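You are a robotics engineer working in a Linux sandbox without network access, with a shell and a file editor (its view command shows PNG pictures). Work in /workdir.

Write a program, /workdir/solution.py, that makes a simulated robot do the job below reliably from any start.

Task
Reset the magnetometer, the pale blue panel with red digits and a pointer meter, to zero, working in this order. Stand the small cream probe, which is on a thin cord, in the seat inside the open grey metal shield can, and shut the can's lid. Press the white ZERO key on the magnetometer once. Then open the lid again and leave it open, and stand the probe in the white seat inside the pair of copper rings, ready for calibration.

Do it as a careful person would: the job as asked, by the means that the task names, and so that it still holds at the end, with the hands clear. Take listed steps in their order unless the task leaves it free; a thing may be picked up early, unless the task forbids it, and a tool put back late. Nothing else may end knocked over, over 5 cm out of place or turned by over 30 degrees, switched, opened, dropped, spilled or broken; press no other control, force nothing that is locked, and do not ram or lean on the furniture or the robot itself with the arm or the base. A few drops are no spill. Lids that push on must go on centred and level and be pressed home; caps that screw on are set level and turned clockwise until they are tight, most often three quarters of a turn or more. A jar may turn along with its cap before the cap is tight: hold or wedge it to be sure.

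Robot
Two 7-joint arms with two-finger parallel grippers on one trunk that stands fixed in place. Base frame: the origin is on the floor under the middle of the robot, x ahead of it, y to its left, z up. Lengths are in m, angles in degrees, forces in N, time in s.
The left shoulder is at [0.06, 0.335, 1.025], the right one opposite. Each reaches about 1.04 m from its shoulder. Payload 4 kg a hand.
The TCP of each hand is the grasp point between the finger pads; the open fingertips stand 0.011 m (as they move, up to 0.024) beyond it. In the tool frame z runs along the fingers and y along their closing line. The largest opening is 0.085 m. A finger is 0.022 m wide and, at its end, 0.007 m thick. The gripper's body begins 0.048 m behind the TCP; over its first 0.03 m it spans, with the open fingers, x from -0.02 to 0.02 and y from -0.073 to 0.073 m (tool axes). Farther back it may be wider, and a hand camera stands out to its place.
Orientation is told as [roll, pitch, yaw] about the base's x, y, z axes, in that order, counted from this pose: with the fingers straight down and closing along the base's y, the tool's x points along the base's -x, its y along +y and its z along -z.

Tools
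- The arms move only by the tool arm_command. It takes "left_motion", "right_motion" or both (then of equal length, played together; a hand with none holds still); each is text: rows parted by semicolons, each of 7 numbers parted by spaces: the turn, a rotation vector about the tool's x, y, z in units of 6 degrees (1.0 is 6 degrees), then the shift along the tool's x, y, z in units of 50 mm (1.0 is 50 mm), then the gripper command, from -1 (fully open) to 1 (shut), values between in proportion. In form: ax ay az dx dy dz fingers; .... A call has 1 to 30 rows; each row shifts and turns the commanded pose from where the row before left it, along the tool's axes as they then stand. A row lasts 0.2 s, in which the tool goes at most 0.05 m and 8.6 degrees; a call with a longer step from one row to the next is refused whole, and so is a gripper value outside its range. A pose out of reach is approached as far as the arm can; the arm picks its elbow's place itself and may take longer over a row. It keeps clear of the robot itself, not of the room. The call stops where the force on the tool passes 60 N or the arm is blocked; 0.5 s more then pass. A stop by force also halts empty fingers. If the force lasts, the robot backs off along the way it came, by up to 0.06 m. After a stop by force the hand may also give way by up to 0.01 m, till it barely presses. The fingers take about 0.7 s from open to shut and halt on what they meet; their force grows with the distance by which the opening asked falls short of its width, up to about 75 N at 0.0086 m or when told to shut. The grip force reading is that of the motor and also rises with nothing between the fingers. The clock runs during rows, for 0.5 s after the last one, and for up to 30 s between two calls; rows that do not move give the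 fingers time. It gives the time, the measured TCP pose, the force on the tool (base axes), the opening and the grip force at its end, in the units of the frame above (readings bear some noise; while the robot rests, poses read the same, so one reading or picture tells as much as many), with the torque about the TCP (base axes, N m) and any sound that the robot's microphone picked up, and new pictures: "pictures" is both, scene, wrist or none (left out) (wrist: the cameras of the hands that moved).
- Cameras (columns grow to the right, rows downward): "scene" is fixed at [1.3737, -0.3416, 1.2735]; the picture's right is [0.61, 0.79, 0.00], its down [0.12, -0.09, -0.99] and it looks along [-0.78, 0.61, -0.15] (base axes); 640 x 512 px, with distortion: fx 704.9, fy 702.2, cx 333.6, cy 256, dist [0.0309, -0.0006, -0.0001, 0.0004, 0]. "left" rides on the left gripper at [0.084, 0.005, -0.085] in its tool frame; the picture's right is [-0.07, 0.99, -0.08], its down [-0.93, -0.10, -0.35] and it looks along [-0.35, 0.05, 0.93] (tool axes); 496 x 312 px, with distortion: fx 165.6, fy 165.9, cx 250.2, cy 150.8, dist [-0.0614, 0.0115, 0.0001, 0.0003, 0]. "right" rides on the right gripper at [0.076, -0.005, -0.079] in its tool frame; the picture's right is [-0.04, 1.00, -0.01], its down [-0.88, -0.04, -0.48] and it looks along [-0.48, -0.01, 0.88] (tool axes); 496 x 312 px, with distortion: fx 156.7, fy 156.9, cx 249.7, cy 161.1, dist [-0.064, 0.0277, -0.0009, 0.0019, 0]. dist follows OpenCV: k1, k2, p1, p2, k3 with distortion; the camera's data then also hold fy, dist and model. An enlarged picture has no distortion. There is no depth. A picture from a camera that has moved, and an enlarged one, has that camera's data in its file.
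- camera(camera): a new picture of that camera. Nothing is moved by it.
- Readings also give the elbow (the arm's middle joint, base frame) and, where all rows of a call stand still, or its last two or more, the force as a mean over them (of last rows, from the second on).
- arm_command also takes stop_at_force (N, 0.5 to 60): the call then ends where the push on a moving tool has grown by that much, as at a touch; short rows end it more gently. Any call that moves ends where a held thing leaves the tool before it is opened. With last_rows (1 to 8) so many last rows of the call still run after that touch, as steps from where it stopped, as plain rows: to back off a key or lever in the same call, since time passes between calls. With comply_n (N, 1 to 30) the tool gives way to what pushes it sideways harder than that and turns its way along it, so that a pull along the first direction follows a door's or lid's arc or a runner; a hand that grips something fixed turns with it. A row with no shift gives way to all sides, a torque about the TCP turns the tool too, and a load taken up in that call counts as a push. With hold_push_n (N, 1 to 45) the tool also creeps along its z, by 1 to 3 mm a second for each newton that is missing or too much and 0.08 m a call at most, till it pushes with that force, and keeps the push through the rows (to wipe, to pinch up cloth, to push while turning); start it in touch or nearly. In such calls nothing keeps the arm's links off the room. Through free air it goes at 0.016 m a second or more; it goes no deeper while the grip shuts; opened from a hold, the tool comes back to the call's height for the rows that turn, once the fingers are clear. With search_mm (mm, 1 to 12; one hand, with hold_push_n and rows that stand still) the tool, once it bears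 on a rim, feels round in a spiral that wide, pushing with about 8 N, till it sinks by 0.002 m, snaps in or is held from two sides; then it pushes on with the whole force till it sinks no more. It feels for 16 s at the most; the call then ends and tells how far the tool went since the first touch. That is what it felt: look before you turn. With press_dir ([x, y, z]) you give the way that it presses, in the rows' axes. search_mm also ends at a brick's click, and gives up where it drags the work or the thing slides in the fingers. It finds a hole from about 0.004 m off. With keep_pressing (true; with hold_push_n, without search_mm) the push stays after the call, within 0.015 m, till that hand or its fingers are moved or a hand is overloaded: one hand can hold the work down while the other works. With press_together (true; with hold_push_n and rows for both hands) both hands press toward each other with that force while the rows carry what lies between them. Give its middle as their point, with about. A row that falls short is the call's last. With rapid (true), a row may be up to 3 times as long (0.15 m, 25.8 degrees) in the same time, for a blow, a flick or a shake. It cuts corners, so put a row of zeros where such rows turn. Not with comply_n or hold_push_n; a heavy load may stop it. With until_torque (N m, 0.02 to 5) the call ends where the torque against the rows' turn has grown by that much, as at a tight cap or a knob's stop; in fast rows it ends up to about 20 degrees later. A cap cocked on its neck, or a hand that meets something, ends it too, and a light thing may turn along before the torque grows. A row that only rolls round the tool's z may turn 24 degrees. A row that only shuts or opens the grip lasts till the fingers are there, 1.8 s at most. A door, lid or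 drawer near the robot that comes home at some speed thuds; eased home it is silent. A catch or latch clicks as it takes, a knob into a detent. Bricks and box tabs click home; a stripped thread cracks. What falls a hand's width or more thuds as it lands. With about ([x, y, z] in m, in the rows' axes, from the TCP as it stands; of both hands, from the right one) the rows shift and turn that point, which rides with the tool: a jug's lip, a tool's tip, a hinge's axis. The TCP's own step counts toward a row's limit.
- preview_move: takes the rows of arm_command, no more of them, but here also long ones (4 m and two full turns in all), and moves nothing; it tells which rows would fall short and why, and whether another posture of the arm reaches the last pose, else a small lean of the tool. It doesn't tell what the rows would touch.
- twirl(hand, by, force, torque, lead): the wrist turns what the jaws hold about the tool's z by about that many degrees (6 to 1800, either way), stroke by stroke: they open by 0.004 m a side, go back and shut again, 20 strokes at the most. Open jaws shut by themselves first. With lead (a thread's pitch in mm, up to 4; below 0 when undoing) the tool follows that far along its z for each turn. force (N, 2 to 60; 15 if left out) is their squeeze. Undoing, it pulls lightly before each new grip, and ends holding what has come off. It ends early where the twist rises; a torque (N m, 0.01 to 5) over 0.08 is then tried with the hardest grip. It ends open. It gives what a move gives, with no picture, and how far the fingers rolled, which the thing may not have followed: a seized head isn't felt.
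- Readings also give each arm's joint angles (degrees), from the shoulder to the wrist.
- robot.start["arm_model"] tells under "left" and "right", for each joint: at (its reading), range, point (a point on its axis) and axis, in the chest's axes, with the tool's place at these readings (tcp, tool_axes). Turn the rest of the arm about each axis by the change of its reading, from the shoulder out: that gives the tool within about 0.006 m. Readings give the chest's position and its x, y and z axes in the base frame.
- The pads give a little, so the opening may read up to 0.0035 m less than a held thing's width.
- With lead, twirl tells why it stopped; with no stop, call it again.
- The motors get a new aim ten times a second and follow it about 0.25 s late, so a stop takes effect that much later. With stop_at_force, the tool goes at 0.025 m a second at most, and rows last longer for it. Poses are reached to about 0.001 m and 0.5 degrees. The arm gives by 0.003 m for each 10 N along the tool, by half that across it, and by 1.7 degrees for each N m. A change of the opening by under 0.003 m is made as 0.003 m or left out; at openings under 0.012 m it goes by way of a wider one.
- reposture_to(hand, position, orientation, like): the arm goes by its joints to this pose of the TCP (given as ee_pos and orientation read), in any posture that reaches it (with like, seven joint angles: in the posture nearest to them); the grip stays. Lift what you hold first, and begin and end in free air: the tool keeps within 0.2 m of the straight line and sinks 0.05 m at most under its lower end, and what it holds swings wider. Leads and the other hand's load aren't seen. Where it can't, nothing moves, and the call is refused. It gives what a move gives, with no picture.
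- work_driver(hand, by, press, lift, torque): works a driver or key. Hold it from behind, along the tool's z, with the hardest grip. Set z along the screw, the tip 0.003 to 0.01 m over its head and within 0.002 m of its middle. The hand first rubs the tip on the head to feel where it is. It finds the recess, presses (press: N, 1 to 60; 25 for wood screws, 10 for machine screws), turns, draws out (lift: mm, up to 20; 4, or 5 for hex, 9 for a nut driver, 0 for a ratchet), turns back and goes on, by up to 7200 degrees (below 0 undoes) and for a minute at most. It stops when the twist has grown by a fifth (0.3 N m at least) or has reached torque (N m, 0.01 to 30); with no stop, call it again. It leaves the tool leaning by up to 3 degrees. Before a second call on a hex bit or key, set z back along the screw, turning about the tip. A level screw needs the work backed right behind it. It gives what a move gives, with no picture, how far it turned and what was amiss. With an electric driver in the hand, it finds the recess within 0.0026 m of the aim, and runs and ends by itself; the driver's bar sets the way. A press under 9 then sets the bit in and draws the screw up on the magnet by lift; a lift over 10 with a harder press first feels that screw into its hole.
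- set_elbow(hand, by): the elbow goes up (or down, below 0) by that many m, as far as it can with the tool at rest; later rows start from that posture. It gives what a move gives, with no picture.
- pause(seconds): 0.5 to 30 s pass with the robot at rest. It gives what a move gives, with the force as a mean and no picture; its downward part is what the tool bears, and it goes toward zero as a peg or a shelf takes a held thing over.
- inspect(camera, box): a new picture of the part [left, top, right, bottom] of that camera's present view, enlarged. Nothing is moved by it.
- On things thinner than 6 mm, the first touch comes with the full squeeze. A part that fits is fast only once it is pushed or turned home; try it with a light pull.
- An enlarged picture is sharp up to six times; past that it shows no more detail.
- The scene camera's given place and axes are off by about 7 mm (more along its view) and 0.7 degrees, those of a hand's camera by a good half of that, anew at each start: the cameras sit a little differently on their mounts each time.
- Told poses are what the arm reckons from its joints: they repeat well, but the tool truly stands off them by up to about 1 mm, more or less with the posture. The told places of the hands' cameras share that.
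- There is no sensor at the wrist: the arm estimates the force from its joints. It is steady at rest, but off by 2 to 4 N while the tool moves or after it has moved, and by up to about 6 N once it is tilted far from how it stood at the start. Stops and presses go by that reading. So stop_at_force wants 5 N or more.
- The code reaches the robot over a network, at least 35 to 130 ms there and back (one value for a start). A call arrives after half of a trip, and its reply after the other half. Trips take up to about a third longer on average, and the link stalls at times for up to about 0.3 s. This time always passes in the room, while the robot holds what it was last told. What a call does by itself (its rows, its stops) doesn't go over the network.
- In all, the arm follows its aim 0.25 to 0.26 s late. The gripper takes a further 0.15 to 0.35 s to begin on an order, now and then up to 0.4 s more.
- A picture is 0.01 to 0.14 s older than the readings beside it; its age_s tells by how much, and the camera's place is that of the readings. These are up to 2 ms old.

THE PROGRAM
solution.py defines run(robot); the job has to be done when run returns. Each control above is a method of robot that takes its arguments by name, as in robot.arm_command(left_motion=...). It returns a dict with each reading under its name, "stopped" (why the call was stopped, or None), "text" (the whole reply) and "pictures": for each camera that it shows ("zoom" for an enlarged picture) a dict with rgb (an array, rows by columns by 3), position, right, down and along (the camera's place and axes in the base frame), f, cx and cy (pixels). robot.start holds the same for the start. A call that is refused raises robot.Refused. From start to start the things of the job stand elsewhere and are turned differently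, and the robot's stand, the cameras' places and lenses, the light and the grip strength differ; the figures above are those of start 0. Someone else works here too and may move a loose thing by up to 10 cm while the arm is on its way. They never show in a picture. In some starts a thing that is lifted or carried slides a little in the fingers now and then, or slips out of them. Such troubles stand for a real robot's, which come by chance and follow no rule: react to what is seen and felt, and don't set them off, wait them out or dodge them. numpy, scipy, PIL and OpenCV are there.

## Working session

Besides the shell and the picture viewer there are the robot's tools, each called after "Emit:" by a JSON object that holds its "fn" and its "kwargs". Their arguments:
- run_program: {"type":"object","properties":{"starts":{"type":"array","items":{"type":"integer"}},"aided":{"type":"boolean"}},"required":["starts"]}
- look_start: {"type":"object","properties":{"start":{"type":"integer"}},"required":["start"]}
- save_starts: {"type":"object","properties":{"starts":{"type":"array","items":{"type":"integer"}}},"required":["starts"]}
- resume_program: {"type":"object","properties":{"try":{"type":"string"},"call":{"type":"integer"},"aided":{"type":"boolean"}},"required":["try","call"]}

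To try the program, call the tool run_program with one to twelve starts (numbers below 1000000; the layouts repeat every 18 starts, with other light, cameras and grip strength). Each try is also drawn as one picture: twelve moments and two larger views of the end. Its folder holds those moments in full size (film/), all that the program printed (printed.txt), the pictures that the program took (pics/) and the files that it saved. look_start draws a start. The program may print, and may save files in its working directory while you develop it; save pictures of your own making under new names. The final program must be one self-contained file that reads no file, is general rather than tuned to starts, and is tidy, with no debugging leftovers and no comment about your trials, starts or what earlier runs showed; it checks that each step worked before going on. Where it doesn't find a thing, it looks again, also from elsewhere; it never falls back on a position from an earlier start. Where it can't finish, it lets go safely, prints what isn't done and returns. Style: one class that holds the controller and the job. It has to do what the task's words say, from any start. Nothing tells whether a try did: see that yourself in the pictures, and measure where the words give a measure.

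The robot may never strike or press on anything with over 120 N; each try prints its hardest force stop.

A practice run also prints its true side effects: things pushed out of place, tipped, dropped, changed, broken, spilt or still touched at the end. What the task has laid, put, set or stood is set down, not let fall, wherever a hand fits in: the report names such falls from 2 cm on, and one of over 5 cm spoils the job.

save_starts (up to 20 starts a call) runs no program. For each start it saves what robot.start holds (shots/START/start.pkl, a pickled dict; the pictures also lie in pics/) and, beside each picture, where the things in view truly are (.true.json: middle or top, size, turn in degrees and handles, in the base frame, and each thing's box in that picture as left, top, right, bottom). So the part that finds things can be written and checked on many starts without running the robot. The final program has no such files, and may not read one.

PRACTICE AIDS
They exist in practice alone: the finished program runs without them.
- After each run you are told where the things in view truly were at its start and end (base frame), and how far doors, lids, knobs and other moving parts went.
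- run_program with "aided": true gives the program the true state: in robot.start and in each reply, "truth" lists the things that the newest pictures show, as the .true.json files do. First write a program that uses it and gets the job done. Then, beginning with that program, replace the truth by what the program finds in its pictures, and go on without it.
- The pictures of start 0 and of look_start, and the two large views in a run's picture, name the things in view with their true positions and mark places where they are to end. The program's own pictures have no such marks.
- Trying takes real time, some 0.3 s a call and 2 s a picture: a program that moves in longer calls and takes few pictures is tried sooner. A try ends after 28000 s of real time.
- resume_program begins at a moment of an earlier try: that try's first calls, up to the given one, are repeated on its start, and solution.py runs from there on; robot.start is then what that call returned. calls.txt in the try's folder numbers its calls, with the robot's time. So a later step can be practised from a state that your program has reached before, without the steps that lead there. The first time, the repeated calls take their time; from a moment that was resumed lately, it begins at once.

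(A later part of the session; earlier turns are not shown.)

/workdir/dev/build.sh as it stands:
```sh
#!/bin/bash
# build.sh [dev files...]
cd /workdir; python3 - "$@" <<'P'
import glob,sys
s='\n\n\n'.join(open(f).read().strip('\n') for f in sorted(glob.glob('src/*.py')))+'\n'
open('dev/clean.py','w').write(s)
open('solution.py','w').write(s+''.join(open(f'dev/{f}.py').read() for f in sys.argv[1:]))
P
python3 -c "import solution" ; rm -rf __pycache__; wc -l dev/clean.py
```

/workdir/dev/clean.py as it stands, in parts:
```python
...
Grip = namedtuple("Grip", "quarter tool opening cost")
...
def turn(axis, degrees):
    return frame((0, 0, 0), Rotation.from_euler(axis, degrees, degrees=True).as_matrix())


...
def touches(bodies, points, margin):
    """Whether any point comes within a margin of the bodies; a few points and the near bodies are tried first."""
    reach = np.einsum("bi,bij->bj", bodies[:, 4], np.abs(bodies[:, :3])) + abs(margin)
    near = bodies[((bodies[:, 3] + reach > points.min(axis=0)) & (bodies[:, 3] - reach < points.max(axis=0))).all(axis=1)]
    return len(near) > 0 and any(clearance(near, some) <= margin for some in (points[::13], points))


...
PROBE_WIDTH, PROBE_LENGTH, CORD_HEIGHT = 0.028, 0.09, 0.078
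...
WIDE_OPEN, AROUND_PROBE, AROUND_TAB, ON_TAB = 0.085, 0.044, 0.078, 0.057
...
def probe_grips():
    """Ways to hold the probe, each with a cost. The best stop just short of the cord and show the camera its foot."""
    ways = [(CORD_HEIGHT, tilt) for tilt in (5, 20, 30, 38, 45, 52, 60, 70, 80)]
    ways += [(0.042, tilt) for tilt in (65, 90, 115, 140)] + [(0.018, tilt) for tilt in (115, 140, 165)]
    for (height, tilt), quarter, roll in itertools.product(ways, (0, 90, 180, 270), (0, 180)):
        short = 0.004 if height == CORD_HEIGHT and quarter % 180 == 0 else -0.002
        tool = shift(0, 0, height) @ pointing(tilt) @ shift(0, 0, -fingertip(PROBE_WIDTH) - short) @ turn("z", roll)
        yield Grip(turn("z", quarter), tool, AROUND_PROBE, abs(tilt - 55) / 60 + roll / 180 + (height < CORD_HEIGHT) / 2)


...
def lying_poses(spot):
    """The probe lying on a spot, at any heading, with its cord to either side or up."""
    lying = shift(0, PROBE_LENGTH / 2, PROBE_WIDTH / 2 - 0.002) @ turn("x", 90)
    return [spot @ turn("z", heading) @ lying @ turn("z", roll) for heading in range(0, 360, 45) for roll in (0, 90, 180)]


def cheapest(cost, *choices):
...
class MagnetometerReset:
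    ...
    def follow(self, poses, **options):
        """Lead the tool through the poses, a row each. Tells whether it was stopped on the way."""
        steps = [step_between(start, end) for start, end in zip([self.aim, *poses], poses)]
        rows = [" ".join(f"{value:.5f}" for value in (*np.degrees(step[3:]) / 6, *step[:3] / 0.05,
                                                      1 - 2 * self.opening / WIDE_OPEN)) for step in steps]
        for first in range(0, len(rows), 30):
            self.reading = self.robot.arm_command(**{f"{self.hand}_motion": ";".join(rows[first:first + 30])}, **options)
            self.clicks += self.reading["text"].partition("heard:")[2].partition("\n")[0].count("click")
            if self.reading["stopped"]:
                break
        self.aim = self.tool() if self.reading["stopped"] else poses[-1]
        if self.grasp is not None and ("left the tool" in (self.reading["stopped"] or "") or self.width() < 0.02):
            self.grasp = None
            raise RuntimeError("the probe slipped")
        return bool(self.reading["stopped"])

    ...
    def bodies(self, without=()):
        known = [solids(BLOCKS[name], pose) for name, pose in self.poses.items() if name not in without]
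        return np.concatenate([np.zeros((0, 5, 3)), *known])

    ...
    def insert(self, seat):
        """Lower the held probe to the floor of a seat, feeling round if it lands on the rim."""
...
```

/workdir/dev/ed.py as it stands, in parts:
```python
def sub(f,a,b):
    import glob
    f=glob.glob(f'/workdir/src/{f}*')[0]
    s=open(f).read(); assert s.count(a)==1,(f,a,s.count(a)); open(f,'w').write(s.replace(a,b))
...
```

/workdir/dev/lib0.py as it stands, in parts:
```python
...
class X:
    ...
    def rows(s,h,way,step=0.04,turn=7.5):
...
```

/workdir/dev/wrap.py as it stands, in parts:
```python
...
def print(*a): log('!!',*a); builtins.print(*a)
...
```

```bash
cd /workdir && sed -n 800,1314p solution.py
```

```text
        """Go straight out of a touch."""
        self.follow(line(self.aim, goal, 0.015))
        self.aim = self.tool()

    def grip(self, opening):
        self.opening = opening
        self.follow([self.aim] * 2)

    def relax(self):
        """Take the load off the arm by aiming it at where it is."""
        self.follow(line(self.aim, self.tool(), 0.005))

    def bench(self):
        return self.poses["can"] @ shift(0, 0, -CAN_OVER_BENCH)

    def bodies(self, without=()):
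        known = [solids(BLOCKS[name], pose) for name, pose in self.poses.items() if name not in without]
        return np.concatenate([np.zeros((0, 5, 3)), *known])

    def obstacles(self, without=()):
        """What the hands keep off: the things, the bench, and the room over it that has not been looked at."""
        unseen = [slab(2, 0.4, 0, 0.21)]
        if "magnetometer" in self.poses:
            middle = step_between(self.bench(), self.poses["magnetometer"])[0]
            unseen = [np.add(unseen[0], (middle + side * (2 + WORK_WIDTH), 0, 0)) for side in (-1, 1)]
        return np.concatenate([self.bodies(without), solids([slab(2, 0.4, -0.1, 0), *unseen], self.bench())])

    def travel(self, goal):
        """Go to a pose by the lowest way that is clear for the hand and its load."""
        self.make_room(goal)
        bodies, points = self.obstacles(), hand_points(max(self.opening, round(self.width(), 3)))
        if self.load is not None:
            points = np.concatenate([points, place(self.load, PROBE.edges[:, 0])])
        ends = [self.aim, goal]
        rising, sinking = (min(clearance(bodies, place(end, points)), 0.002) - 0.003 for end in ends)
        needs = rising, 0.008 if self.load is None else 0.018, sinking
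        limit = max(0.93, *(strain(self.hand, end) + 0.001 for end in ends))
        for height in self.bench()[2, 3] + span(0, 0.39, 0.03):
            high = [shift(0, 0, max(height - end[2, 3], 0)) @ end for end in ends]
            legs = line(ends[0], high[0], 0.025), crossing(self.hand, *high), line(high[1], goal, 0.025)
            legs = [[within_reach(self.hand, pose, limit) for pose in leg] for leg in legs]
            if not any(touches(bodies, place(pose, points), need) for leg, need in zip(legs, needs) for pose in leg):
                way = sum(legs, [self.aim])
                return self.move([pose for start, end in zip(way, way[1:]) for pose in line(start, end, 0.04, 8.3)])
        raise RuntimeError("there is no clear way for the hand")

    def straighten(self, hand, aside=0.0):
        """Bring an arm that is high above the bench into its resting posture."""
        pose = shift(0, aside, 0) @ self.rest_poses[hand]
        attitude = Rotation.from_matrix(pose[:3, :3] @ FINGERS_DOWN).as_euler("xyz", degrees=True)
        self.reading = self.robot.reposture_to(hand=hand, position=pose[:3, 3].tolist(),
                                               orientation=attitude.tolist(), like=REST_JOINTS)

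    def make_room(self, goal):
        """Swing the resting arm outward before the working hand comes over to its side."""
        other, side = ("right", -1) if self.hand == "left" else ("left", 1)
        if side * goal[1, 3] > 0.1 and side * (self.tool(other)[1, 3] - SHOULDERS[other][1]) < 0.2:
            self.rest_poses[other] = rest_pose(other, self.lenses["scene"].pose, 45 * side)
            self.straighten(other)

    def rest(self):
        """Put the working hand away; an arm that cannot turn it on the way is untwisted once it is high enough."""
        if self.hand is None:
            return
        home = self.rest_poses[self.hand]
        try:
            self.travel(home)
        except RuntimeError:
            with suppress(RuntimeError):
                self.travel(frame(home[:3, 3], self.aim[:3, :3]))
            if self.aim[2, 3] < self.bench()[2, 3] + 0.22:
                raise
        self.straighten(self.hand)
        self.hand = None

    def use(self, hand):
        """Set a hand to work, with its arm untwisted and its camera trued on its own finger pads."""
        joints = self.reading[f"{hand}_joint angles"]
        if hand != self.hand or abs(joints[2]) > 70 or abs(joints[4]) > 110 or joints[5] < 0:
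            self.rest()
            self.hand, self.aim, self.opening = hand, self.tool(hand), WIDE_OPEN
        if hand not in self.corrections:
            self.true_up()

    def let_go(self):
        """Lower whatever may be in or hang from the fingers, where it was taken or on a free spot, and draw back."""
        if self.hand is None:
            return
        self.grasp = None
        self.relax()
        if self.load is not None:
            taken, self.trace = self.trace, self.aim
            if np.linalg.norm((self.aim - taken)[:2, 3]) > 0.06:
                with suppress(RuntimeError):
                    self.withdraw(shift(0, 0, 0.02) @ self.aim)
                    self.travel(frame(self.free_spot()[:3, 3] + 0.15 * UP, self.aim[:3, :3]))
            self.push(shift(0, 0, self.bench()[2, 3] + 0.035 - self.aim[2, 3]) @ self.aim, 0.004, 7)
            self.release()
        else:
            if self.opening < self.width() - 0.002:
                self.grip(min(self.width() + 0.016, WIDE_OPEN))
            self.withdraw(self.aim @ shift(0, 0, -STANDOFF))
        self.rest()

    # ------------------------------------------------------------ looking

    def view(self, camera, picture, without):
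        hands = [solids(hand_blocks(self.width(hand)), self.tool(hand)) for hand in SHOULDERS]
        return make_view(picture, self.corrections.get(camera, np.eye(4)),
                         np.concatenate([self.bodies(without), *hands]))

    def glance(self, camera):
        return self.view(camera, self.robot.camera(camera=camera)["pictures"][camera], BLOCKS)

    def zoom(self, camera, point, radius, without=()):
        """An enlarged view round a point, or of the nearest part of the camera's field."""
        lens = self.lenses[camera]
        if camera in self.mounts:
            lens = lens._replace(pose=self.tool(camera) @ self.mounts[camera])
        size = np.array(lens.image.shape[1::-1])
        middle, half = np.clip(project(lens, point), 10, size - 10), max(radius * pixels_per_metre(lens, point), 20)
        box = np.clip([middle - half, middle + half], 0, size).astype(int).ravel().tolist()
        return self.view(camera, self.robot.inspect(camera=camera, box=box)["pictures"]["zoom"], without)

    def true_up(self):
        """Correct the told place of the hand's camera so that it sees the finger pads where they are."""
        self.grounds[self.hand] = bench_colour(self.sweep([0])[0], self.bench())
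        view = self.zoom(self.hand, self.tool()[:3, 3], 0.04)._replace(blockers=self.bodies())
        fit = fit_near([view], pads_shape(self.width()), self.tool(), 0.01, UNTURNED)
        if fit.support < WELL_SEEN:
            raise RuntimeError(f"the {self.hand} camera does not see its fingers")
        self.corrections[self.hand] = inverse(view.pose) @ self.tool() @ inverse(fit.pose) @ view.pose

    def look_at(self, point, side, lean, distance):
        """Hold the camera over a point, leaning sideways and toward the robot by about these angles."""
        if self.hand is None:
            self.attend(shift(*point))
        bodies, options = self.obstacles(), []
        for farther, aside, forth, tilt in itertools.product((0, 0.04, 0.08, 0.16), (0, -15, 15, -35, 35),
                                                             (0, -15, 15), (5, 15, 25, 33)):
            eye = (frame(point, self.bench()[:3, :3]) @ turn("yx", (side + aside, lean + forth))
                   @ shift(0, 0, distance + farther))
            pose = frame(eye[:3, 3], self.bench()[:3, :3]) @ pointing(lean + forth + tilt)
            pose = pose @ shift(*-self.mounts[self.hand][:3, 3])
            cost = 5 * farther + abs(aside) / 30 + abs(forth) / 60 + abs(tilt - 18) / 100
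            options.append((cost + strain(self.hand, pose) ** 6, pose))
        for _, pose in sorted(options, key=lambda option: option[0]):
            if effort(self.hand, [pose, shift(0, 0, -0.02) @ pose], WIDE_OPEN, bodies) < np.inf:
                self.travel(pose)
                if self.opening < WIDE_OPEN:
                    self.grip(WIDE_OPEN)
                return
        raise RuntimeError("the hand cannot get a view")

    def examine(self, point, radius, lean, distance, without):
        """Two enlarged views of a point, from its left and its right, and from elsewhere on each retry."""
        first = np.copysign(13, (self.aim[:3, 3] - point) @ self.bench()[:3, 0])
        views = []
        for side in (first, -first):
            self.look_at(point, side, lean + 10 * np.sin(2 * self.retries), distance)
            views.append(self.zoom(self.hand, point, radius, without))
        return views

    def locate(self, name, shape, middle, radius, distance, slack, lean=15):
        """Measure a roughly known thing with the hand's camera, and give the views."""
        views = self.examine(place(self.poses[name], middle), radius, lean, distance, [name])
        fit = fit_near(views, shape, self.poses[name], slack, UPRIGHT)
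        if fit.support < WELL_SEEN:
            raise RuntimeError(f"the {name} is not seen")
        self.poses[name] = fit.pose
        return views

    def align_scene(self, name, shape, slack):
        """Make the scene camera agree with the hand's camera on where a thing is, if it sees that thing."""
        point = (0, 0, SEAT_DEPTH)
        view = self.zoom("scene", place(self.poses[name], point), 0.08 + slack, [name])
        fit = fit_near([view], shape, self.poses[name], slack, UNTURNED)
        if fit.support > 0.6:
            self.sightings.append((place(inverse(view.pose) @ fit.pose, point), place(self.poses[name], point)))
            self.corrections["scene"] = calibrate(self.lenses["scene"].pose, self.sightings)

    def sweep(self, places, back=0.05, height=0.0, lean=25):
        """Wide views from high over the bench, at these distances along it from the can."""
        views = []
        for along in np.add(places, 0.08 * np.sin(2 * self.retries)):
            self.look_at(place(self.bench(), (along, back, height)), 0, lean, 0.42)
            views.append(self.glance(self.hand))
        return views

    def reluctance(self, hand):
        """The cost of choosing a hand: a little if it is resting, much if its camera is dazzled."""
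        glare = (self.lenses[hand].image.min(axis=2) > GLARE).mean()
        return 0.25 * (hand != self.hand) + 3 * min(glare, 0.3)

    def attend(self, pose):
        """Set the hand to work that is best placed to look at a thing."""
        distances = {hand: np.linalg.norm(pose[:3, 3] - shoulder) for hand, shoulder in SHOULDERS.items()}
        self.use(min(SHOULDERS, key=lambda hand: 2.5 * distances[hand] + self.reluctance(hand)))

    def survey(self):
        """Find the coil and the can from afar, then measure them; each attempt adds views from new places."""
        self.rest()
        for hand in SHOULDERS:
            self.straighten(hand, 0.13 * np.sin(2 * self.retries))
            self.overviews.append(self.glance(hand))
        coil = spot_coil(self.overviews)
        self.poses = {"coil": coil, "can": spot_can(self.overviews, coil)}
        self.attend(coil)
        self.locate("coil", COIL, (0, 0, 0), 0.11, 0.4, 0.04)
        self.attend(self.poses["can"])
        self.poses["can"] = spot_can(self.overviews + self.sweep([-0.11, 0.11]), self.poses["coil"])
        views = self.locate("can", CAN, (0, 0.04, 0.06), 0.13, 0.36, 0.03)
        self.poses["lid"] = fit_lid(views, self.poses["can"])[0].pose
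        self.align_scene("can", CAN, 0.04)
        self.grounds["scene"] = bench_colour(self.lenses["scene"], self.bench())
        self.trace = self.poses["can"]
        return True

    def find_magnetometer(self):
        self.poses.pop("magnetometer", None)
        views = [self.view("scene", self.robot.start["pictures"]["scene"], ()),
                 *self.sweep([0.15, 0, -0.15], 0.15, 0.14, 45)]
        self.poses["magnetometer"] = spot_magnetometer(views, self.poses["can"])
        self.locate("magnetometer", WINDOW, DISPLAY, 0.12, 0.4, 0.04, lean=50)
        return True

    # ------------------------------------------------------------ the probe

    def find_probe(self):
        """Search the bench for the probe, wherever and however it stands or lies."""
        self.attend(self.trace)
        along = np.clip(step_between(self.bench(), self.trace)[0], -0.15, 0.15)
        zone = self.bench() @ shift(*step_between(self.bench(), self.poses["magnetometer"])[:2], 0)
        cameras = [self.hand] * 3 + ["scene"]
        views = [*self.sweep([along - 0.15, along, along + 0.15]), self.glance("scene")]
        tints = [cream(view, self.grounds[camera]) for view, camera in zip(views, cameras)]
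        for spot in spot_probes(views, tints, zone, [self.poses["can"], self.poses["coil"]], self.trace):
            close = [*self.examine(spot, 0.085, 22, 0.28, ()), self.zoom("scene", spot, 0.1)]
            tints = [cream(view, self.grounds[camera]) for view, camera in zip(close, cameras[1:])]
            for shape in (STANDING_PROBE, PROBE):
                fit = fit_near(close[:2], shape, fit_probe(close, tints, self.bench(), spot, shape), 0.008, UNTURNED)
                if is_probe(close, tints, self.bodies(), fit):
                    self.note_probe(face_cord(close, fit.pose))
                    return self.align_scene("probe", shape, 0.01)
        raise RuntimeError("the probe is not seen")

    def note_probe(self, probe):
        """Keep the probe's pose; if it stands a little above the bench, it does so in its holder."""
        self.poses["probe"] = self.trace = probe
        if probe[2, 2] > 0.97 and 0.004 < probe[2, 3] - self.bench()[2, 3] < 0.016:
            floor = (*probe[:2, 3], self.bench()[2, 3] + HOLDER_OVER_BENCH)
            self.poses.setdefault("holder", frame(floor, self.bench()[:3, :3]))

    def measure_probe(self, guess, doubt):
        """The probe's pose close to a guess, or None; something may hide it from the scene camera."""
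        middle = place(guess, (0, 0, PROBE_LENGTH / 2))
        views = [self.zoom(self.hand, middle, 0.06, ["probe"]), self.zoom("scene", middle, 0.08, ["probe"])]
        leans = [(0, 0.05 * angle, 0, angle, 0, 0) for angle in (-0.12, -0.06, 0.06, 0.12)]
        for used, support in ((views, 0.62), (views[:1], 0.8)):
            near, far = fit_near(used, PROBE, guess, 0.004, doubt), fit_near(used, PROBE, guess, 0.012, doubt, leans)
            fit = far if far.support > near.support + 0.04 else near
            if fit.support > support:
                return fit.pose
        return None

    def confirm_probe(self, guess):
        self.poses.pop("probe", None)
        self.trace = guess
        probe = self.measure_probe(guess, LOOSE)
        if probe is None:
            raise RuntimeError("the probe is not where it was expected")
        self.poses["probe"] = probe

    def free_spot(self):
        """The place on the bench near the can that is farthest from all things."""
        spots = [self.bench() @ shift(x, y, 0) for x in span(-0.2, 0.2, 0.02) for y in span(-0.07, 0.07, 0.02)]
        return max(spots, key=lambda spot: clearance(self.bodies(["probe"]), spot[None, :3, 3]))

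    def plan_transfer(self, grips, goals, stops=()):
        """The hand, grip and target of the first move on the cheapest way to a goal, by way of the stops."""
        stations, bodies = [self.poses["probe"], *goals, *stops], self.obstacles(["probe"])
        reluctance = {hand: self.reluctance(hand) for hand in SHOULDERS}

        def cost(station, hand, grip):
            tool = station @ grip.quarter @ grip.tool
            poses = [tool, tool @ shift(0, 0, -STANDOFF), *(shift(0, 0, rise) @ tool for rise in (0.04, 0.08, 0.12))]
            return (effort(hand, poses, grip.opening, bodies) + grip.cost + reluctance[hand]
                    + 0.3 * self.tried[hand, id(grip)] ** 2)

        ways = list(itertools.product(SHOULDERS, grips))
        if not stops:
            ways = sorted(ways, key=lambda way: cost(stations[0], *way))[:40]
        costs = np.array([[cost(station, *way) for way in ways] for station in stations])
        links = costs[:, None] + costs[None] + 3
        target = csgraph.dijkstra(links.min(axis=2), indices=range(1, len(goals) + 1), min_only=True,
                                  return_predecessors=True)[1][0]
        return (*ways[links[0, target].argmin()], stations[target]) if target > 0 else None

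    def pick(self, grip):
        self.grip(grip.opening)
        self.travel(self.poses["probe"] @ grip.quarter @ grip.tool @ shift(0, 0, -STANDOFF))
        self.confirm_probe(self.poses["probe"])
        tool = self.poses.pop("probe") @ grip.quarter @ grip.tool
        near = tool @ shift(0, 0, 0.01 - STANDOFF)
        self.move(line(self.aim, near, 0.005) + line(near, tool, 0.005), stop_at_force=15)
        self.grip(0)
        if not PROBE_WIDTH - 0.006 < self.width() < grip.opening - 0.01:
            raise RuntimeError("the fingers missed the probe")
        self.grasp = self.load = inverse(grip.tool)
        self.withdraw(shift(0, 0, STANDOFF) @ self.aim)

    def release(self):
        self.grasp = self.load = None
        self.grip(max(self.width(), PROBE_WIDTH) + AROUND_PROBE - PROBE_WIDTH)
        self.withdraw(self.aim @ shift(0, 0, -STANDOFF))

    def check_load(self):
        """See how far the probe has slid in the fingers; a slide that can hardly be seen counts by half."""
        probe = self.measure_probe(self.tool() @ self.grasp, BETWEEN_PADS)
        if probe is not None:
            slide = step_between(self.tool() @ self.grasp, probe)
            self.load = nudge(self.grasp, slide * np.clip(np.linalg.norm(slide[:2]) / 0.008, 0.5, 1))

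    def holding(self, target, height):
        """The tool's pose that holds the probe this high over a target."""
        return shift(0, 0, height) @ target @ inverse(self.load)

    def lay_down(self, target):
        self.travel(self.holding(target, PROBE_LENGTH))
        self.check_load()
        self.push(self.holding(target, -0.008), 0.004, 7)
        self.release()

    def insert(self, seat):
        """Lower the held probe to the floor of a seat, feeling round if it lands on the rim."""
        self.travel(self.holding(seat, SEAT_DEPTH + 0.015))
        for x, y in FEELERS:
            self.check_load()
            target = seat @ shift(x, y, 0)
            self.move(line(self.aim, self.holding(target, SEAT_DEPTH + 0.011), 0.01, 3))
            if not self.push(self.holding(target, SEAT_DEPTH - 0.01), 0.003, 7):
                self.push(self.holding(target, -0.012), 0.004, 7)
            if min((self.tool() @ held)[2, 3] for held in (self.grasp, self.load)) < seat[2, 3] + 0.011:
                return self.release()
            self.withdraw(self.holding(target, SEAT_DEPTH + 0.018))
        raise RuntimeError("the probe does not go into the seat")

    def seated(self, name):
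        """Whether the probe was last seen standing in a seat; in the can, with its cord toward the lid's gap."""
        if "probe" not in self.poses:
            return False
        probe = inverse(self.poses[name]) @ self.poses["probe"]
        return np.abs(probe[:3, 3]).max() < 0.009 and probe[2, 2] > 0.97 and (name != "can" or probe[0, 0] > 0.7)

    def stand_probe(self, name):
        """Make one move toward the seat of the can or the coil, and tell whether the probe stands there."""
        if self.load is not None:
            self.let_go()
        if "probe" not in self.poses:
            self.find_probe()
        if self.seated(name):
            return True
        turns = {seat: [self.poses[seat] @ turn("z", quarter) for quarter in (0, 90, 180, 270)] for seat in SEATS}
        goals, lying = turns["can"][:1] if name == "can" else turns["coil"], lying_poses(self.free_spot())
        plan = (self.plan_transfer(GRIPS, goals) or self.plan_transfer(GRIPS, goals, turns["can"] + lying)
                or self.plan_transfer(ASKEW_GRIPS, lying))
        if plan is None:
            del self.poses["probe"]
            raise RuntimeError("no hand can take the probe as it lies")
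        hand, grip, target = plan
        self.use(hand)
        seat = next((seat for seat in SEATS if any(target is pose for pose in turns[seat])), None)
        if seat:
            quarter = inverse(self.poses[seat]) @ target
            self.locate(seat, SEATS[seat], (0, 0, 0.02), 0.07, 0.24, 0.02)
            self.align_scene(seat, SEATS[seat], 0.012)
            target = self.poses[seat] @ quarter
        self.tried[hand, id(grip)] += 1
        self.pick(grip)
        (self.insert if seat else self.lay_down)(target @ grip.quarter)
        self.confirm_probe(target)
        self.tried[hand, id(grip)] -= self.seated(name)
        return self.seated(name)

    # ------------------------------------------------------------ the lid

    def measure_lid(self):
        middle = place(self.poses["lid"], (0, -0.05, 0.025))
        fit, angle = fit_lid(self.examine(middle, 0.11, 25, 0.27, ["lid"]), self.poses["can"])
        if fit.support < WELL_SEEN:
            raise RuntimeError("the lid is not seen")
        self.poses["lid"] = fit.pose
        return angle

    def swing(self, hinge, tilts, start, end, pace, **options):
        """Lead the tab along its arc from where the pads have rolled to, by pace degrees a row."""
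        along, *outward = (inverse(hinge) @ self.tool() @ PINCH)[:3, 3]
        stopped = self.follow([tab_grip(hinge, angle, tilts, along, np.hypot(*outward))
                               for angle in np.linspace(start, end, int(abs(end - start) / pace) + 2)[1:]], **options)
        if self.width() < ON_TAB + 0.001:
            raise RuntimeError("the lid's tab slipped out of the fingers")
        return not stopped

    def set_lid(self, goal):
        """Tell whether the lid is seen shut (goal 0) or open; if not, take it there by its tab."""
        self.attend(self.poses["can"])
        angle = self.measure_lid()
        if angle > goal - 14 if goal else angle < (3 if self.latched else 1):
            return True
        hinge, bodies = self.poses["can"] @ HINGE, self.obstacles(["lid"])

        def cost(hand, *tilts):
            poses = [tab_grip(hinge, at, tilts, 0, radius) for at in (0, 50, 115) for radius in (TAB_RADIUS, 0.16)]
            return (effort(hand, poses, AROUND_TAB, bodies) + self.reluctance(hand)
                    + (abs(tilts[0] - 55) + abs(tilts[1] - 35)) / 60)

        hand, *tilts = cheapest(cost, SHOULDERS, (45, 50, 55), (35, 42, 48, 54, 60))
        measured_by = self.hand
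        self.use(hand)
        if hand != measured_by:
            angle = self.measure_lid()
        hinge = self.poses["lid"] @ turn("x", angle)
        self.grip(AROUND_TAB)
        self.travel(tab_grip(hinge, angle, tilts, 0, TAB_RADIUS + 0.03))
        self.move(line(self.aim, tab_grip(hinge, angle, tilts), 0.005), stop_at_force=12)
        if angle < 8 < goal:
            self.grip(0)
            self.swing(hinge, tilts, angle, 12, 1.5, stop_at_force=55)
            angle = 12
        self.grip(ON_TAB)
        clicks, stages = self.clicks, np.linspace(angle, goal or min(angle, 8), int(abs(goal - angle) / 14) + 2)
        for start, end in zip(stages, stages[1:]):
            if not self.swing(hinge, tilts, start, end, 4):
                raise RuntimeError("something stops the lid")
        if not goal:
            self.swing(hinge, tilts, stages[-1], -2.5, 0.7, stop_at_force=20)
            if self.clicks == clicks:
                self.grip(0)
                self.push(shift(0, 0, -0.018) @ self.aim, 0.0015, 35)
            self.latched = self.clicks > clicks
        self.poses["lid"] = hinge @ turn("x", -goal)
        self.relax()
        self.grip(AROUND_TAB)
        self.withdraw(tab_grip(hinge, goal, tilts, 0, TAB_RADIUS + 0.03))
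        return False

    # ------------------------------------------------------------ the ZERO key

    def read_display(self):
        """The glow of the red digits over the display, from 0 to 1."""
        panel = self.poses["magnetometer"]
        view = self.zoom(self.hand, place(panel, DISPLAY), 0.07)
        spots = place(panel, DISPLAY + grid(span(-0.08, 0.08, 0.0005), [0], span(-0.014, 0.014, 0.0005)))
        glow = sample(blur(view.image[..., 0] - view.image[..., 2], 1.5), project(view, spots))
        if glow.max() < 40:
            raise RuntimeError("the display is not seen")
        return np.maximum(glow, 0) / glow.max()

    def face_display(self):
        self.look_at(place(self.poses["magnetometer"], DISPLAY), 0, 50, 0.27)

    def press_key(self):
        bodies = self.obstacles()

        def poses(heading, tilt):
            key = self.poses["magnetometer"]
            ready = key_touch(key @ shift(0, -0.01, 0), heading, tilt)
            return ready @ shift(0, 0, -STANDOFF), ready, key_touch(key, heading, tilt)

        def cost(hand, heading, tilt):
            return (effort(hand, poses(heading, tilt), 0, bodies) + self.reluctance(hand)
                    + abs(heading) / 100 + abs(tilt - 48) / 50)

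        choices = range(-40, 41, 10), range(44, 61, 2)
        self.use(cheapest(cost, SHOULDERS, *choices)[0])
        view = self.locate("magnetometer", KEYS, (0.03, 0, 0), 0.075, 0.25, 0.025, lean=48)[0]
        key, bodies = self.poses["magnetometer"], self.obstacles()
        white, blue = sample(blur(view.image, 8), project(view, place(key, [(0, 0, 0), BLUE_KEY])))
        if white[0] < 1.3 * blue[0]:
            raise RuntimeError("the key beside the blue one is not white")
        _, heading, tilt = cheapest(cost, [self.hand], *choices)
        away, ready, _ = poses(heading, tilt)
        self.face_display()
        before = self.read_display()
        self.grip(0)
        self.travel(away)
        self.move(line(self.aim, ready, 0.01))
        clicks, depth = self.clicks, 0.007 * (1 + self.retries)
        deepest, *back = (key_touch(key @ shift(0, depth - out, 0), heading, tilt) for out in (0, 0.007, 0.014))
        self.follow(line(self.aim, deepest, 0.0025) + back, stop_at_force=15 * (1 + self.retries), last_rows=len(back))
        self.aim, self.pressed = self.tool(), True
        self.withdraw(ready)
        self.withdraw(away)
        if self.clicks == clicks:
            self.face_display()
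            self.pressed = self.read_display().sum() > 1.3 * before.sum()

    def zero(self):
        """Press the key, unless it has taken already, and wait till the display has come to rest."""
        if not self.pressed:
            self.press_key()
        if not self.pressed:
            return False
        self.face_display()
        shown = [self.read_display()]
        for _ in range(12):
            self.robot.pause(seconds=3)
            shown.append(self.read_display())
            if len(shown) > 2 and np.ptp(shown[-3:], axis=0).max() < 0.3:
                return True
        return False


def run(robot):
    MagnetometerReset(robot).run()
```

```bash
cd /workdir && awk 'length>120{print FILENAME": "FNR": "length}' src/*.py; python3 - <<'P'
import ast,re,collections
s=open('solution.py').read()
t=ast.parse(s)
names=collections.Counter(re.findall(r'[A-Za-z_][A-Za-z_0-9]*',s))
for n in ast.walk(t):
    if isinstance(n,(ast.FunctionDef,)):
        if names[n.name]<2: print('unused def',n.name)
        args=[a.arg for a in n.args.args]
        used={x.id for x in ast.walk(n) if isinstance(x,ast.Name) and isinstance(x.ctx,ast.Load)}
        stored={x.id for x in ast.walk(n) if isinstance(x,ast.Name) and isinstance(x.ctx,ast.Store)}
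        for a in set(args)|stored:
            if a not in used and a not in('_','self'): print('unused',n.name,a)
for n in t.body:
    if isinstance(n,ast.Assign):
        for x in ast.walk(n.targets[0]):
            if isinstance(x,ast.Name) and names[x.id]<2: print('unused const',x.id)
attrs=collections.Counter(re.findall(r'self\.(\w+)',s))
print([a for a,c in attrs.items() if c<2 and f'def {a}' not in s])
P
cat dev/ed.py; cat dev/wrap.py | head -80
```

```text
src/a_geom.py: 145: 122
src/e_arm.py: 97: 121
src/e_arm.py: 128: 122
src/f_job.py: 74: 121
unused def __init__
[]
def sub(f,a,b):
    import glob
    f=glob.glob(f'/workdir/src/{f}*')[0]
    s=open(f).read(); assert s.count(a)==1,(f,a,s.count(a)); open(f,'w').write(s.replace(a,b))
def cut(f,a,b,new):
    import glob
    f=glob.glob(f'/workdir/src/{f}*')[0]
    s=open(f).read(); assert s.count(a)==1,(f,a,s.count(a)); i=s.index(a);j=s.index(b,i+1) if b else len(s); open(f,'w').write(s[:i]+new+s[j:])


import builtins, pickle, time
np.set_printoptions(precision=1,suppress=True,linewidth=220)
def log(*a):
    with open('log.txt','a') as f: builtins.print(*a,file=f)
def print(*a): log('!!',*a); builtins.print(*a)
_T={};_M=[None];_J=[None];_N=[0]
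def _truth(r):
    tr=r.get('truth')
    if tr:
        for t in (tr['things'] if isinstance(tr,dict) else tr): _T[t['name']]=t
def _bench():
    REF={('shield can seat','top'):(0,0,0),('shield can lid','pivot'):(0,.052,.062),('calibration coil seat','top'):(-.26,-.03,.025),('magnetometer zero key','handles'):(-.045,.215,.07),('magnetometer zero key','centre'):(-.045,.2175,.07)}
    if not _T: return _J[0].poses.get('can',np.eye(4))
    P=np.array([v for k,v in REF.items() if k[0] in _T],float);Q=np.array([np.ravel(_T[k[0]][k[1]]) for k in REF if k[0] in _T])
    a,b=P-P.mean(0),Q-Q.mean(0); th=np.arctan2((a[:,0]*b[:,1]-a[:,1]*b[:,0]).sum(),(a[:,:2]*b[:,:2]).sum())
    M=turn('z',np.degrees(th));M[:3,3]=Q.mean(0)-M[:3,:3]@P.mean(0);return M
def _p(pose):
    if pose is None: return 'None'
    s=step_between(_bench(),pose);return f'{s[:3]*1000} {np.degrees(s[3:])}'
def _tp():
    t=_T.get('fluxgate probe')
    return f"true centre {place(inverse(_bench()),t['centre'])*1000} tilt {t.get('tilt')}" if t else ''
class _R:
    def __init__(s,r): s.r=r;s.start=r.start;s.Refused=r.Refused;_truth(r.start)
    def __getattr__(s,n):
        def f(**k):
            r=getattr(s.r,n)(**k);_truth(r);J=_J[0];_N[0]+=1
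            if n in('arm_command','reposture_to'):
                h=k.get('hand',J.hand);B=_bench()
                log('   #%d t%.0f'%(_N[0],r['clock']),h[0],place(inverse(B),r[h+'_ee_pos'])*1000,'F',np.round(r[h+'_force']@B[:3,:3]).astype(int),'w%.1f'%(r[h+'_width']*1000),'q',np.round(r[h+'_joint angles']).astype(int),(r['stopped'] or '')[11:85],r['text'].partition('heard:')[2].partition('\n')[0],_T.get('shield can lid',{}).get('now',''))
            return r
        return f
def _keep(name,views,shape,pose,**more):
    name='%03d_%s'%(_N[0],name);ims=[]
    pickle.dump(dict(views=[tuple(v._replace(image=v.image.astype(np.uint8))) for v in views],pose=pose,bench=_bench(),truth=dict(_T),grounds=_J[0].grounds,hand=_J[0].hand,poses=_J[0].poses,**more),open(name+'.pkl','wb'))
    for v in views:
        im=np.ascontiguousarray(v.image.astype(np.uint8)[...,::-1])
        for u in project(v,seen_edges(v,shape,pose)[0]): cv2.circle(im,tuple(np.round(u*8).astype(int)),9,(0,255,0),-1,cv2.LINE_AA,3)
        ims.append(cv2.resize(im,(im.shape[1]*312//im.shape[0],312),interpolation=cv2.INTER_AREA))
    cv2.imwrite(name+'.jpg',np.hstack(ims));return name
def _wrap():
    G=globals();o={k:G[k] for k in('fit_near','fit_lid','fit_probe','face_cord','spot_coil','spot_can','spot_magnetometer','cheapest','spot_probes')}
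    def fit_near(views,shape,guess,*a):
        f=o['fit_near'](views,shape,guess,*a);n=[k for k in('CAN','COIL','KEYS','PROBE','STANDING_PROBE','WINDOW') if G[k] is shape] or ['pads']
        log(_keep('loc' if 'PROBE' in n[0] and a[1] is UNTURNED else n[0],views,shape,f.pose,guess=guess,args=a),len(views),_p(f.pose),'sup %.2f'%f.support,'moved',step_between(guess,f.pose)[:3]*1000,*(['centre',place(inverse(_bench())@f.pose,(0,0,.045))*1000,_tp()] if 'PROBE' in n[0] else []));return f
    def fit_lid(views,can):
        f,a=o['fit_lid'](views,can);log(_keep('LID',views,LID,f.pose),_p(f.pose),'sup %.2f'%f.support,_T.get('shield can lid',{}).get('now'));return f,a
    def fit_probe(views,tints,bench,spot,shape):
        f=o['fit_probe'](views,tints,bench,spot,shape);_keep('find',views,PROBE,f,spot=spot);return f
    def spot_probes(views,tints,zone,seats,trace):
        _keep('sweep',views,CAN,_J[0].poses['can'],zone=zone,trace=trace);return o['spot_probes'](views,tints,zone,seats,trace)
    def simple(k,show):
        def f(*a):
            r=o[k](*a);log(k,show(r));return r
        return f
    G.update(fit_near=fit_near,fit_lid=fit_lid,fit_probe=fit_probe,spot_probes=spot_probes,cheapest=simple('cheapest',str),**{k:simple(k,_p) for k in('face_cord','spot_coil','spot_can','spot_magnetometer')})
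_wrap()
class Dev(MagnetometerReset):
    def attempt(s,step,retries):
        r=super().attempt(step,retries);log('== attempt',retries,r,'t',s.reading['clock']);return r
    def plan_transfer(s,*a):
        t=time.process_time();r=super().plan_transfer(*a)
        log('plan',r and (r[0],'quarter',np.degrees(step_between(np.eye(4),r[1].quarter)[5]).round().item(),'tcp',r[1].tool[:3,3]*1000,'tilt',np.degrees(np.arccos(-r[1].tool[2,2])).round().item(),'cost %.2f/%d'%(r[1].cost,r[1].opening*1000),_p(r[2])),'cpu %.1f'%(time.process_time()-t));return r
    def read_display(s):
        r=super().read_display();log('display',r.sum(),np.abs(r-getattr(s,'_d',r)).max());s._d=r;return r
def run(robot):
    _T.clear();_N[0]=0
    _J[0]=Dev(_R(robot));_J[0].run()
```

```bash
cd /workdir && N=18 python3 dev/story.py runs/031_start260 | cut -c1-200 | tail -60; cat runs/031_start260/printed.txt | head; ls runs/031_start260
```

```text
--- 031_start260
DROP  the probe slipped
!the probe slipped
found [1 1 45] [0 0 -1] T[1 2 45]t0
plan l q0 [0 , -16, 99] t38 -> [-259 -30 25] [0 0 0]
DROP  the probe slipped
!the probe slipped
found [0 1 45] [0 0 0] T[0 2 45]t0
plan l q-90 [0 , -10, 96] t30 -> [-259 -31 25] [0 0 90]
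OK
OK
Trouble: the probe slipped
Trouble: the probe slipped
007_pads.jpg
007_pads.pkl
011_COIL.jpg
011_COIL.pkl
019_CAN.jpg
019_CAN.pkl
019_LID.jpg
019_LID.pkl
020_CAN.jpg
020_CAN.pkl
030_WINDOW.jpg
030_WINDOW.pkl
036_LID.jpg
036_LID.pkl
043_sweep.jpg
043_sweep.pkl
048_find.jpg
048_find.pkl
048_loc.jpg
048_loc.pkl
049_loc.jpg
049_loc.pkl
053_CAN.jpg
053_CAN.pkl
054_CAN.jpg
054_CAN.pkl
058_PROBE.jpg
058_PROBE.pkl
064_PROBE.jpg
064_PROBE.pkl
071_PROBE.jpg
071_PROBE.pkl
076_LID.jpg
076_LID.pkl
097_LID.jpg
097_LID.pkl
101_KEYS.jpg
101_KEYS.pkl
120_LID.jpg
120_LID.pkl
141_LID.jpg
141_LID.pkl
145_COIL.jpg
145_COIL.pkl
146_COIL.jpg
146_COIL.pkl
150_PROBE.jpg
150_PROBE.pkl
166_sweep.jpg
166_sweep.pkl
171_find.jpg
171_find.pkl
171_loc.jpg
171_loc.pkl
172_loc.jpg
172_loc.pkl
176_COIL.jpg
176_COIL.pkl
177_COIL.jpg
177_COIL.pkl
181_PROBE.jpg
181_PROBE.pkl
197_sweep.jpg
197_sweep.pkl
202_find.jpg
202_find.pkl
202_loc.jpg
202_loc.pkl
203_loc.jpg
203_loc.pkl
207_COIL.jpg
207_COIL.pkl
208_COIL.jpg
208_COIL.pkl
212_PROBE.jpg
212_PROBE.pkl
218_PROBE.jpg
218_PROBE.pkl
225_PROBE.jpg
225_PROBE.pkl
230_LID.jpg
230_LID.pkl
calls.txt
film
film.png
log.txt
pics
printed.txt
solution.py
```

```bash
cd /workdir && grep -n -A18 '^150_PROBE' runs/031_start260/log.txt | cut -c1-220; grep -n -A14 '^181_PROBE' runs/031_start260/log.txt | cut -c1-220; grep -n -A16 '^212_PROBE' runs/031_start260/log.txt | cut -c1-220
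```

```text
143:150_PROBE 2 [ 1.8 -2.3 -0.7] [-0.1 -0.2  0.4] sup 1.00 moved [-0.6 -0.3 -1.1] centre [ 1.6 -2.2 44.3] true centre [ 1.1 -2.  45. ] tilt 0
144:150_PROBE 2 [ 1.8 -2.3 -0.7] [-0.1 -0.2  0.4] sup 1.00 moved [-0.6 -0.3 -1.2] centre [ 1.6 -2.2 44.3] true centre [ 1.1 -2.  45. ] tilt 0
145-   #151 t233 l [  1.7 -16.  101. ] F [ 0  1 -1] w44.5 q [-16  16 -22 105  39  44 -70]   106.7
146-   #152 t235 l [  1.4 -15.8 101.1] F [0 1 0] w28.1 q [-16  16 -22 105  39  44 -70]   106.7
147-   #153 t236 l [  1.4 -16.  141. ] F [-1 -2  1] w0.0 q [-20  14 -26 100  36  50 -65] row 3 (left hand): the held thing left the tool; the commanded pose is now  106.7
148-!! Trouble: the probe slipped
149-   #154 t237 l [  1.4 -16.  141. ] F [ 0 -2  1] w0.0 q [-20  14 -26 100  35  51 -65]   106.7
150-   #155 t239 l [  1.8 -15.3 115.3] F [ 0 -1  1] w0.0 q [-18  15 -24 104  38  46 -69] row 9 (left hand): the force on the tool changed by as much as was asked;   106.7
151-   #156 t241 l [  1.6 -16.2 115.5] F [ 0 -1  0] w44.5 q [-18  15 -24 104  38  46 -69]   106.7
152-   #157 t242 l [  1.5 -35.8 150. ] F [0 1 0] w44.5 q [-18  11 -26 102  34  52 -66]   106.7
153-   #158 t245 l [  -5.2 -157.1  292.6] F [-1  1  0] w44.5 q [-19 -15 -12 101  -8  59   9]   106.7
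154-   #159 t246 l [  -5.6 -157.5  291.5] F [0 0 0] w44.5 q [  0 -15   1 102   0  58   1]   106.7
155-== attempt 0 None t 246.5
156-   #160 t249 l [ -78.8 -133.4  223.2] F [ 0 -1  1] w84.8 q [-23 -15 -27 116  27  52 -58]   106.7
157-   #162 t252 l [  71.6 -133.9  221.9] F [-2  1 -1] w84.8 q [-13  10 -48  98  49  72 -90]   106.7
158-   #164 t254 l [ 220.7 -131.4  222.8] F [-2  2 -1] w84.8 q [ 10  31 -45  72  62  89 -96]   106.7
159-   #167 t256 l [  60.6 -136.8  209.6] F [0 1 0] w84.8 q [  -9    8  -47  106   56   69 -101]   106.7
160-   #169 t259 l [ -64.5 -137.   208.8] F [ 1 -1 -2] w84.8 q [-20 -14 -32 122  40  48 -76]   106.7
161-171_loc 2 [1.8 1.6 0.7] [  0.4  -0.4 178.8] sup 0.93 moved [-0.   0.3  1. ] centre [ 1.9  1.4 45.7] true centre [ 1.4  2.9 45. ] tilt 0
162-face_cord [1.8 1.6 0.7] [ 0.2  0.2 -1.2]
171:181_PROBE 2 [ 1.7  2.  -0.2] [ 0.2  0.  -0.6] sup 0.96 moved [-0.1  0.4 -0.9] centre [ 1.7  1.8 44.8] true centre [ 1.4  2.9 45. ] tilt 0
172:181_PROBE 2 [ 1.7  2.  -0.2] [ 0.2  0.  -0.6] sup 0.96 moved [-0.1  0.4 -0.9] centre [ 1.7  1.8 44.8] true centre [ 1.4  2.9 45. ] tilt 0
173-   #182 t275 l [  1.3 -14.7  98.5] F [-2  0  0] w44.7 q [ -3  14 -10 113  53  37 -85]   106.7
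174-   #183 t276 l [  0.8 -14.8  98.4] F [-1  0  0] w28.1 q [ -3  14 -10 113  53  36 -85]   106.7
175-   #184 t278 l [  1.  -15.  139.7] F [0 1 0] w0.0 q [ -5  10 -11 109  45  42 -75] row 3 (left hand): the held thing left the tool; the commanded pose is now  106.7
176-!! Trouble: the probe slipped
177-   #185 t278 l [  1.1 -14.9 139.7] F [0 1 0] w0.0 q [ -5  10 -11 109  45  42 -75]   106.7
178-   #186 t281 l [  1.2 -14.2 119. ] F [-2  0  1] w0.0 q [ -4  12 -10 111  49  39 -80] row 8 (left hand): the force on the tool changed by as much as was asked;   106.7
179-   #187 t282 l [  1.  -14.3 118.9] F [-1  0  0] w44.5 q [ -4  12 -10 111  49  39 -80]   106.7
180-   #188 t283 l [  0.9 -39.9 149.8] F [0 0 0] w44.5 q [ -3   8 -12 110  44  44 -76]   106.7
181-   #189 t286 l [  -5.9 -157.6  292.4] F [-1 -2  0] w44.5 q [  5 -16   4 102   2  58  -1]   106.7
182-   #190 t287 l [  -5.8 -157.2  292.1] F [0 0 0] w44.5 q [  1 -15   2 102   0  58   1]   106.7
183-== attempt 1 None t 287.0
184-   #191 t290 l [-213.5  -58.7  260.1] F [0 0 0] w84.8 q [-15  -8  15  98   8  66 -13]   106.7
185-   #193 t293 l [ -62.9 -134.7  223. ] F [1 1 0] w84.8 q [-11 -12 -22 115  32  55 -66]   106.7
186-   #195 t295 l [  87.8 -132.4  221.8] F [0 1 0] w84.8 q [  0  10 -36  96  47  72 -90]   106.7
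199:212_PROBE 2 [-1.2  2.  -0.6] [ 0.   0.2 -0.4] sup 0.96 moved [-1.4  0.2 -1. ] centre [-1.   1.9 44.4] true centre [-0.6  2.1 45. ] tilt 0
200:212_PROBE 2 [-1.2  2.  -0.6] [ 0.   0.2 -0.4] sup 0.96 moved [-1.4  0.2 -1. ] centre [-1.   2.  44.4] true centre [-0.6  2.1 45. ] tilt 0
201-   #213 t315 l [-11.8   1.9  95.8] F [-1 -1  1] w44.7 q [-28  25   4  92 -35  63  96]   106.7
202-   #214 t317 l [-11.9   2.1  95.8] F [-2 -1  2] w28.1 q [-28  25   4  92 -35  63  96]   106.7
203-   #215 t318 l [-11.8   2.2 135.7] F [1 0 1] w28.1 q [-28  23   4  87 -33  69  92]   106.7
204-   #216 t324 l [-258.9  -41.7  166.5] F [ 0  0 -1] w28.1 q [-33  -6   9 116   1  40   0]   106.7
205-218_PROBE 2 [-258.9  -30.3   71.4] [ 0.5 -0.2  0.5] sup 0.89 moved [-0.2  0.8  1.3] centre [-259.   -30.7  116.4] true centre [-259.2  -30.4  116. ] tilt 0
206-218_PROBE 2 [-258.7  -30.4   71.5] [ 0.5 -0.2  0.5] sup 0.87 moved [-0.   0.8  1.4] centre [-258.9  -30.8  116.5] true centre [-259.2  -30.4  116. ] tilt 0
207-   #219 t326 l [-258.5  -41.4  162. ] F [ 0 -1  0] w28.1 q [-33  -6   8 116   2  40  -1]   106.7
208-   #220 t328 l [-258.8  -42.4  141.2] F [-1  1  0] w28.1 q [-33  -5   9 120   0  35   0]   106.7
209-   #221 t330 l [-258.8  -40.7  120.8] F [-1  0  1] w28.1 q [-33  -3   9 122   0  31   1] row 9 (left hand): the force on the tool changed by as much as was asked;   106.7
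210-   #222 t331 l [-259.2  -41.6  120.7] F [0 1 0] w44.5 q [-33  -4   9 123   0  31   1]   106.7
211-   #223 t332 l [-258.5  -61.8  155.4] F [ 0  0 -2] w44.5 q [-33  -9   8 120   2  38  -1]   106.7
212-225_PROBE 2 [-258.7  -30.2   25.4] [-0.1 -0.3 90.4] sup 0.92 moved [ 0.9 -0.3 -0.2] centre [-258.9  -30.3   70.4] true centre [-260.   -29.7   70. ] tilt 0
213-225_PROBE 2 [-258.8  -30.2   25.4] [-0.1 -0.3 90.4] sup 0.92 moved [ 0.9 -0.3 -0.2] centre [-258.9  -30.3   70.4] true centre [-260.   -29.7   70. ] tilt 0
214-== attempt 2 True t 332.5
215-   #226 t336 l [-62.3 -26.2 232.5] F [ 0  1 -1] w44.7 q [-25  -1 -24 104  33  49 -56]   106.7
216-   #227 t338 l [-62.6 -27.3 232.5] F [ 0  1 -2] w84.8 q [-25  -1 -24 104  33  49 -56]   106.7
```

```bash
cd /workdir && for d in runs/0{1,2,3}*; do if [ -f $d/log.txt ] && ! grep -q "class Drop\|def _drop\|FORCED\|endure" $d/solution.py; then python3 - $d <<'P'
import sys,re
d=sys.argv[1];L=open(d+'/log.txt').read().split('\n');o=[]
for i,l in enumerate(L):
    if l.startswith('plan (') :
        m=re.search(r"'(\w+)', 'quarter', ([-\d.]+).*'tilt', ([\d.]+)",l)
        if m:o.append(f"{m[1][0]}q{float(m[2]):.0f}t{float(m[3]):.0f}")
    if 'Trouble: the probe slipped' in l:
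        m=re.search(r'row (\d+)',L[i-1]); z=re.search(r'\[(.*?)\]',L[i-1])
        o.append('SLIP(%s @%s)'%(m and m[1],z and ','.join('%.0f'%float(x) for x in z[1].split())))
if any('SLIP' in x for x in o): print(d[5:],' '.join(o))
else: print(d[5:],len(o),end='; ')
P
fi; done 2>&1 | cut -c1-600; cat dev/drop.py | head -30
```

```text
010_start4 1; 011_start4 2; 011_start9 0; 015_start17 2; 015_start6 3; 015_start9 2; 016_start36 0; 016_start37 2; 016_start38 8; 016_start39 0; 016_start41 2; 016_start42 2; 016_start43 0; 016_start46 2; 016_start47 2; 016_start48 3; 016_start52 7; 016_start53 2; 019_start27 rq0t38 lq0t45 SLIP(3 @-1,-21,138) lq0t45
019_start36 2; 019_start38 2; 019_start39 2; 019_start40 lq0t45 SLIP(3 @209,56,99) lq0t45 lq0t30
019_start43 2; 019_start48 lq0t45 SLIP(5 @188,50,189) lq180t115 lq180t115 lq180t115
019_start52 2; 025_start27 2; 025_start36 lq0t45 lq-90t25 SLIP(3 @-12,0,139) lq-90t25 lq0t25 lq-90t25 SLIP(3 @-11,0,139) lq-90t5 lq-90t5 lq-90t5
025_start40 10; 025_start48 7; 025_start52 11; 025_start71 rq90t30 rq0t45 SLIP(3 @0,-20,138) rq0t45 rq0t25 rq90t25 rq90t25 SLIP(3 @-250,-32,163) rq0t25 rq90t25
026_start230 2; 026_start231 2; 026_start232 2; 026_start233 2; 026_start234 2; 026_start235 2; 026_start236 2; 026_start237 2; 026_start238 0; 026_start239 0; 031_start249 2; 031_start250 2; 031_start251 2; 031_start252 2; 031_start253 2; 031_start254 2; 031_start255 2; 031_start256 2; 031_start257 rq0t38 lq0t38 SLIP(3 @-2,-17,139) lq0t38
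031_start258 2; 031_start259 2; 031_start260 lq0t45 lq0t30 SLIP(3 @1,-16,141) lq0t38 SLIP(3 @1,-15,140) lq-90t30


class Dropper(Dev):
    """Practice only: opens the fingers part way through a carry."""
    drops=0;armed=False
    def run(s):
        steps=[(s.survey,4),(s.find_magnetometer,3),(lambda:s.set_lid(LID_OPEN),4),(lambda:s.stand_probe('can'),9),(lambda:s.stand_probe('coil'),9)]
        for step,n in steps:
            if not any(s.attempt(step,r) for r in range(n)): print('gave up');break
        s.attempt(s.rest,0)
    def stand_probe(s,name):
        s.goal=name;return super().stand_probe(name)
    def insert(s,seat):
        s.armed=s.drops<(1 if s.goal=='can' else 2);return super().insert(seat)
    def move(s,poses,**k):
        if s.armed and s.load is not None:
            s.armed=False;s.drops+=1
            rng=np.random.default_rng(int(s.reading['clock']*1000));n=int(len(poses)*rng.uniform(.1,.95)**2)+1
            s.follow(poses[:n]);s.grasp=None;s.grip(.042);s.grip(0);log('DROPPED at',_p(s.tool()))
            raise RuntimeError('(forced drop)')
        return super().move(poses,**k)
def print(*a): log('!!',*a)
def run(robot):
    _T.clear();_N[0]=0
    _J[0]=Dropper(_R(robot));_J[0].run()
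```

```bash
cd /workdir && python3 - <<'P'
import sys; sys.path.insert(0,'dev')
from ed import *
sub('a','''    near = bodies[((bodies[:, 3] + reach > points.min(axis=0)) & (bodies[:, 3] - reach < points.max(axis=0))).all(axis=1)]
''','''    low, high = points.min(axis=0) - reach, points.max(axis=0) + reach
    near = bodies[((low < bodies[:, 3]) & (bodies[:, 3] < high)).all(axis=1)]
''')
sub('e','''        yield Grip(turn("z", quarter), tool, AROUND_PROBE, abs(tilt - 55) / 60 + roll / 180 + (height < CORD_HEIGHT) / 2)
''','''        cost = abs(tilt - 55) / 60 + roll / 180 + (height < CORD_HEIGHT) / 2
        yield Grip(turn("z", quarter), tool, AROUND_PROBE, cost)
''')
sub('e','''    return [spot @ turn("z", heading) @ lying @ turn("z", roll) for heading in range(0, 360, 45) for roll in (0, 90, 180)]
''','''    return [spot @ turn("z", heading) @ lying @ turn("z", roll)
            for heading in range(0, 360, 45) for roll in (0, 90, 180)]
''')
sub('f','''            self.reading = self.robot.arm_command(**{f"{self.hand}_motion": ";".join(rows[first:first + 30])}, **options)
''','''            motion = {f"{self.hand}_motion": ";".join(rows[first:first + 30])}
            self.reading = self.robot.arm_command(**motion, **options)
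''')
P
dev/build.sh; awk 'length>120{print FILENAME": "FNR": "length}' solution.py; cmp solution.py dev/clean.py && echo clean
```

```text
1318 dev/clean.py
clean
```

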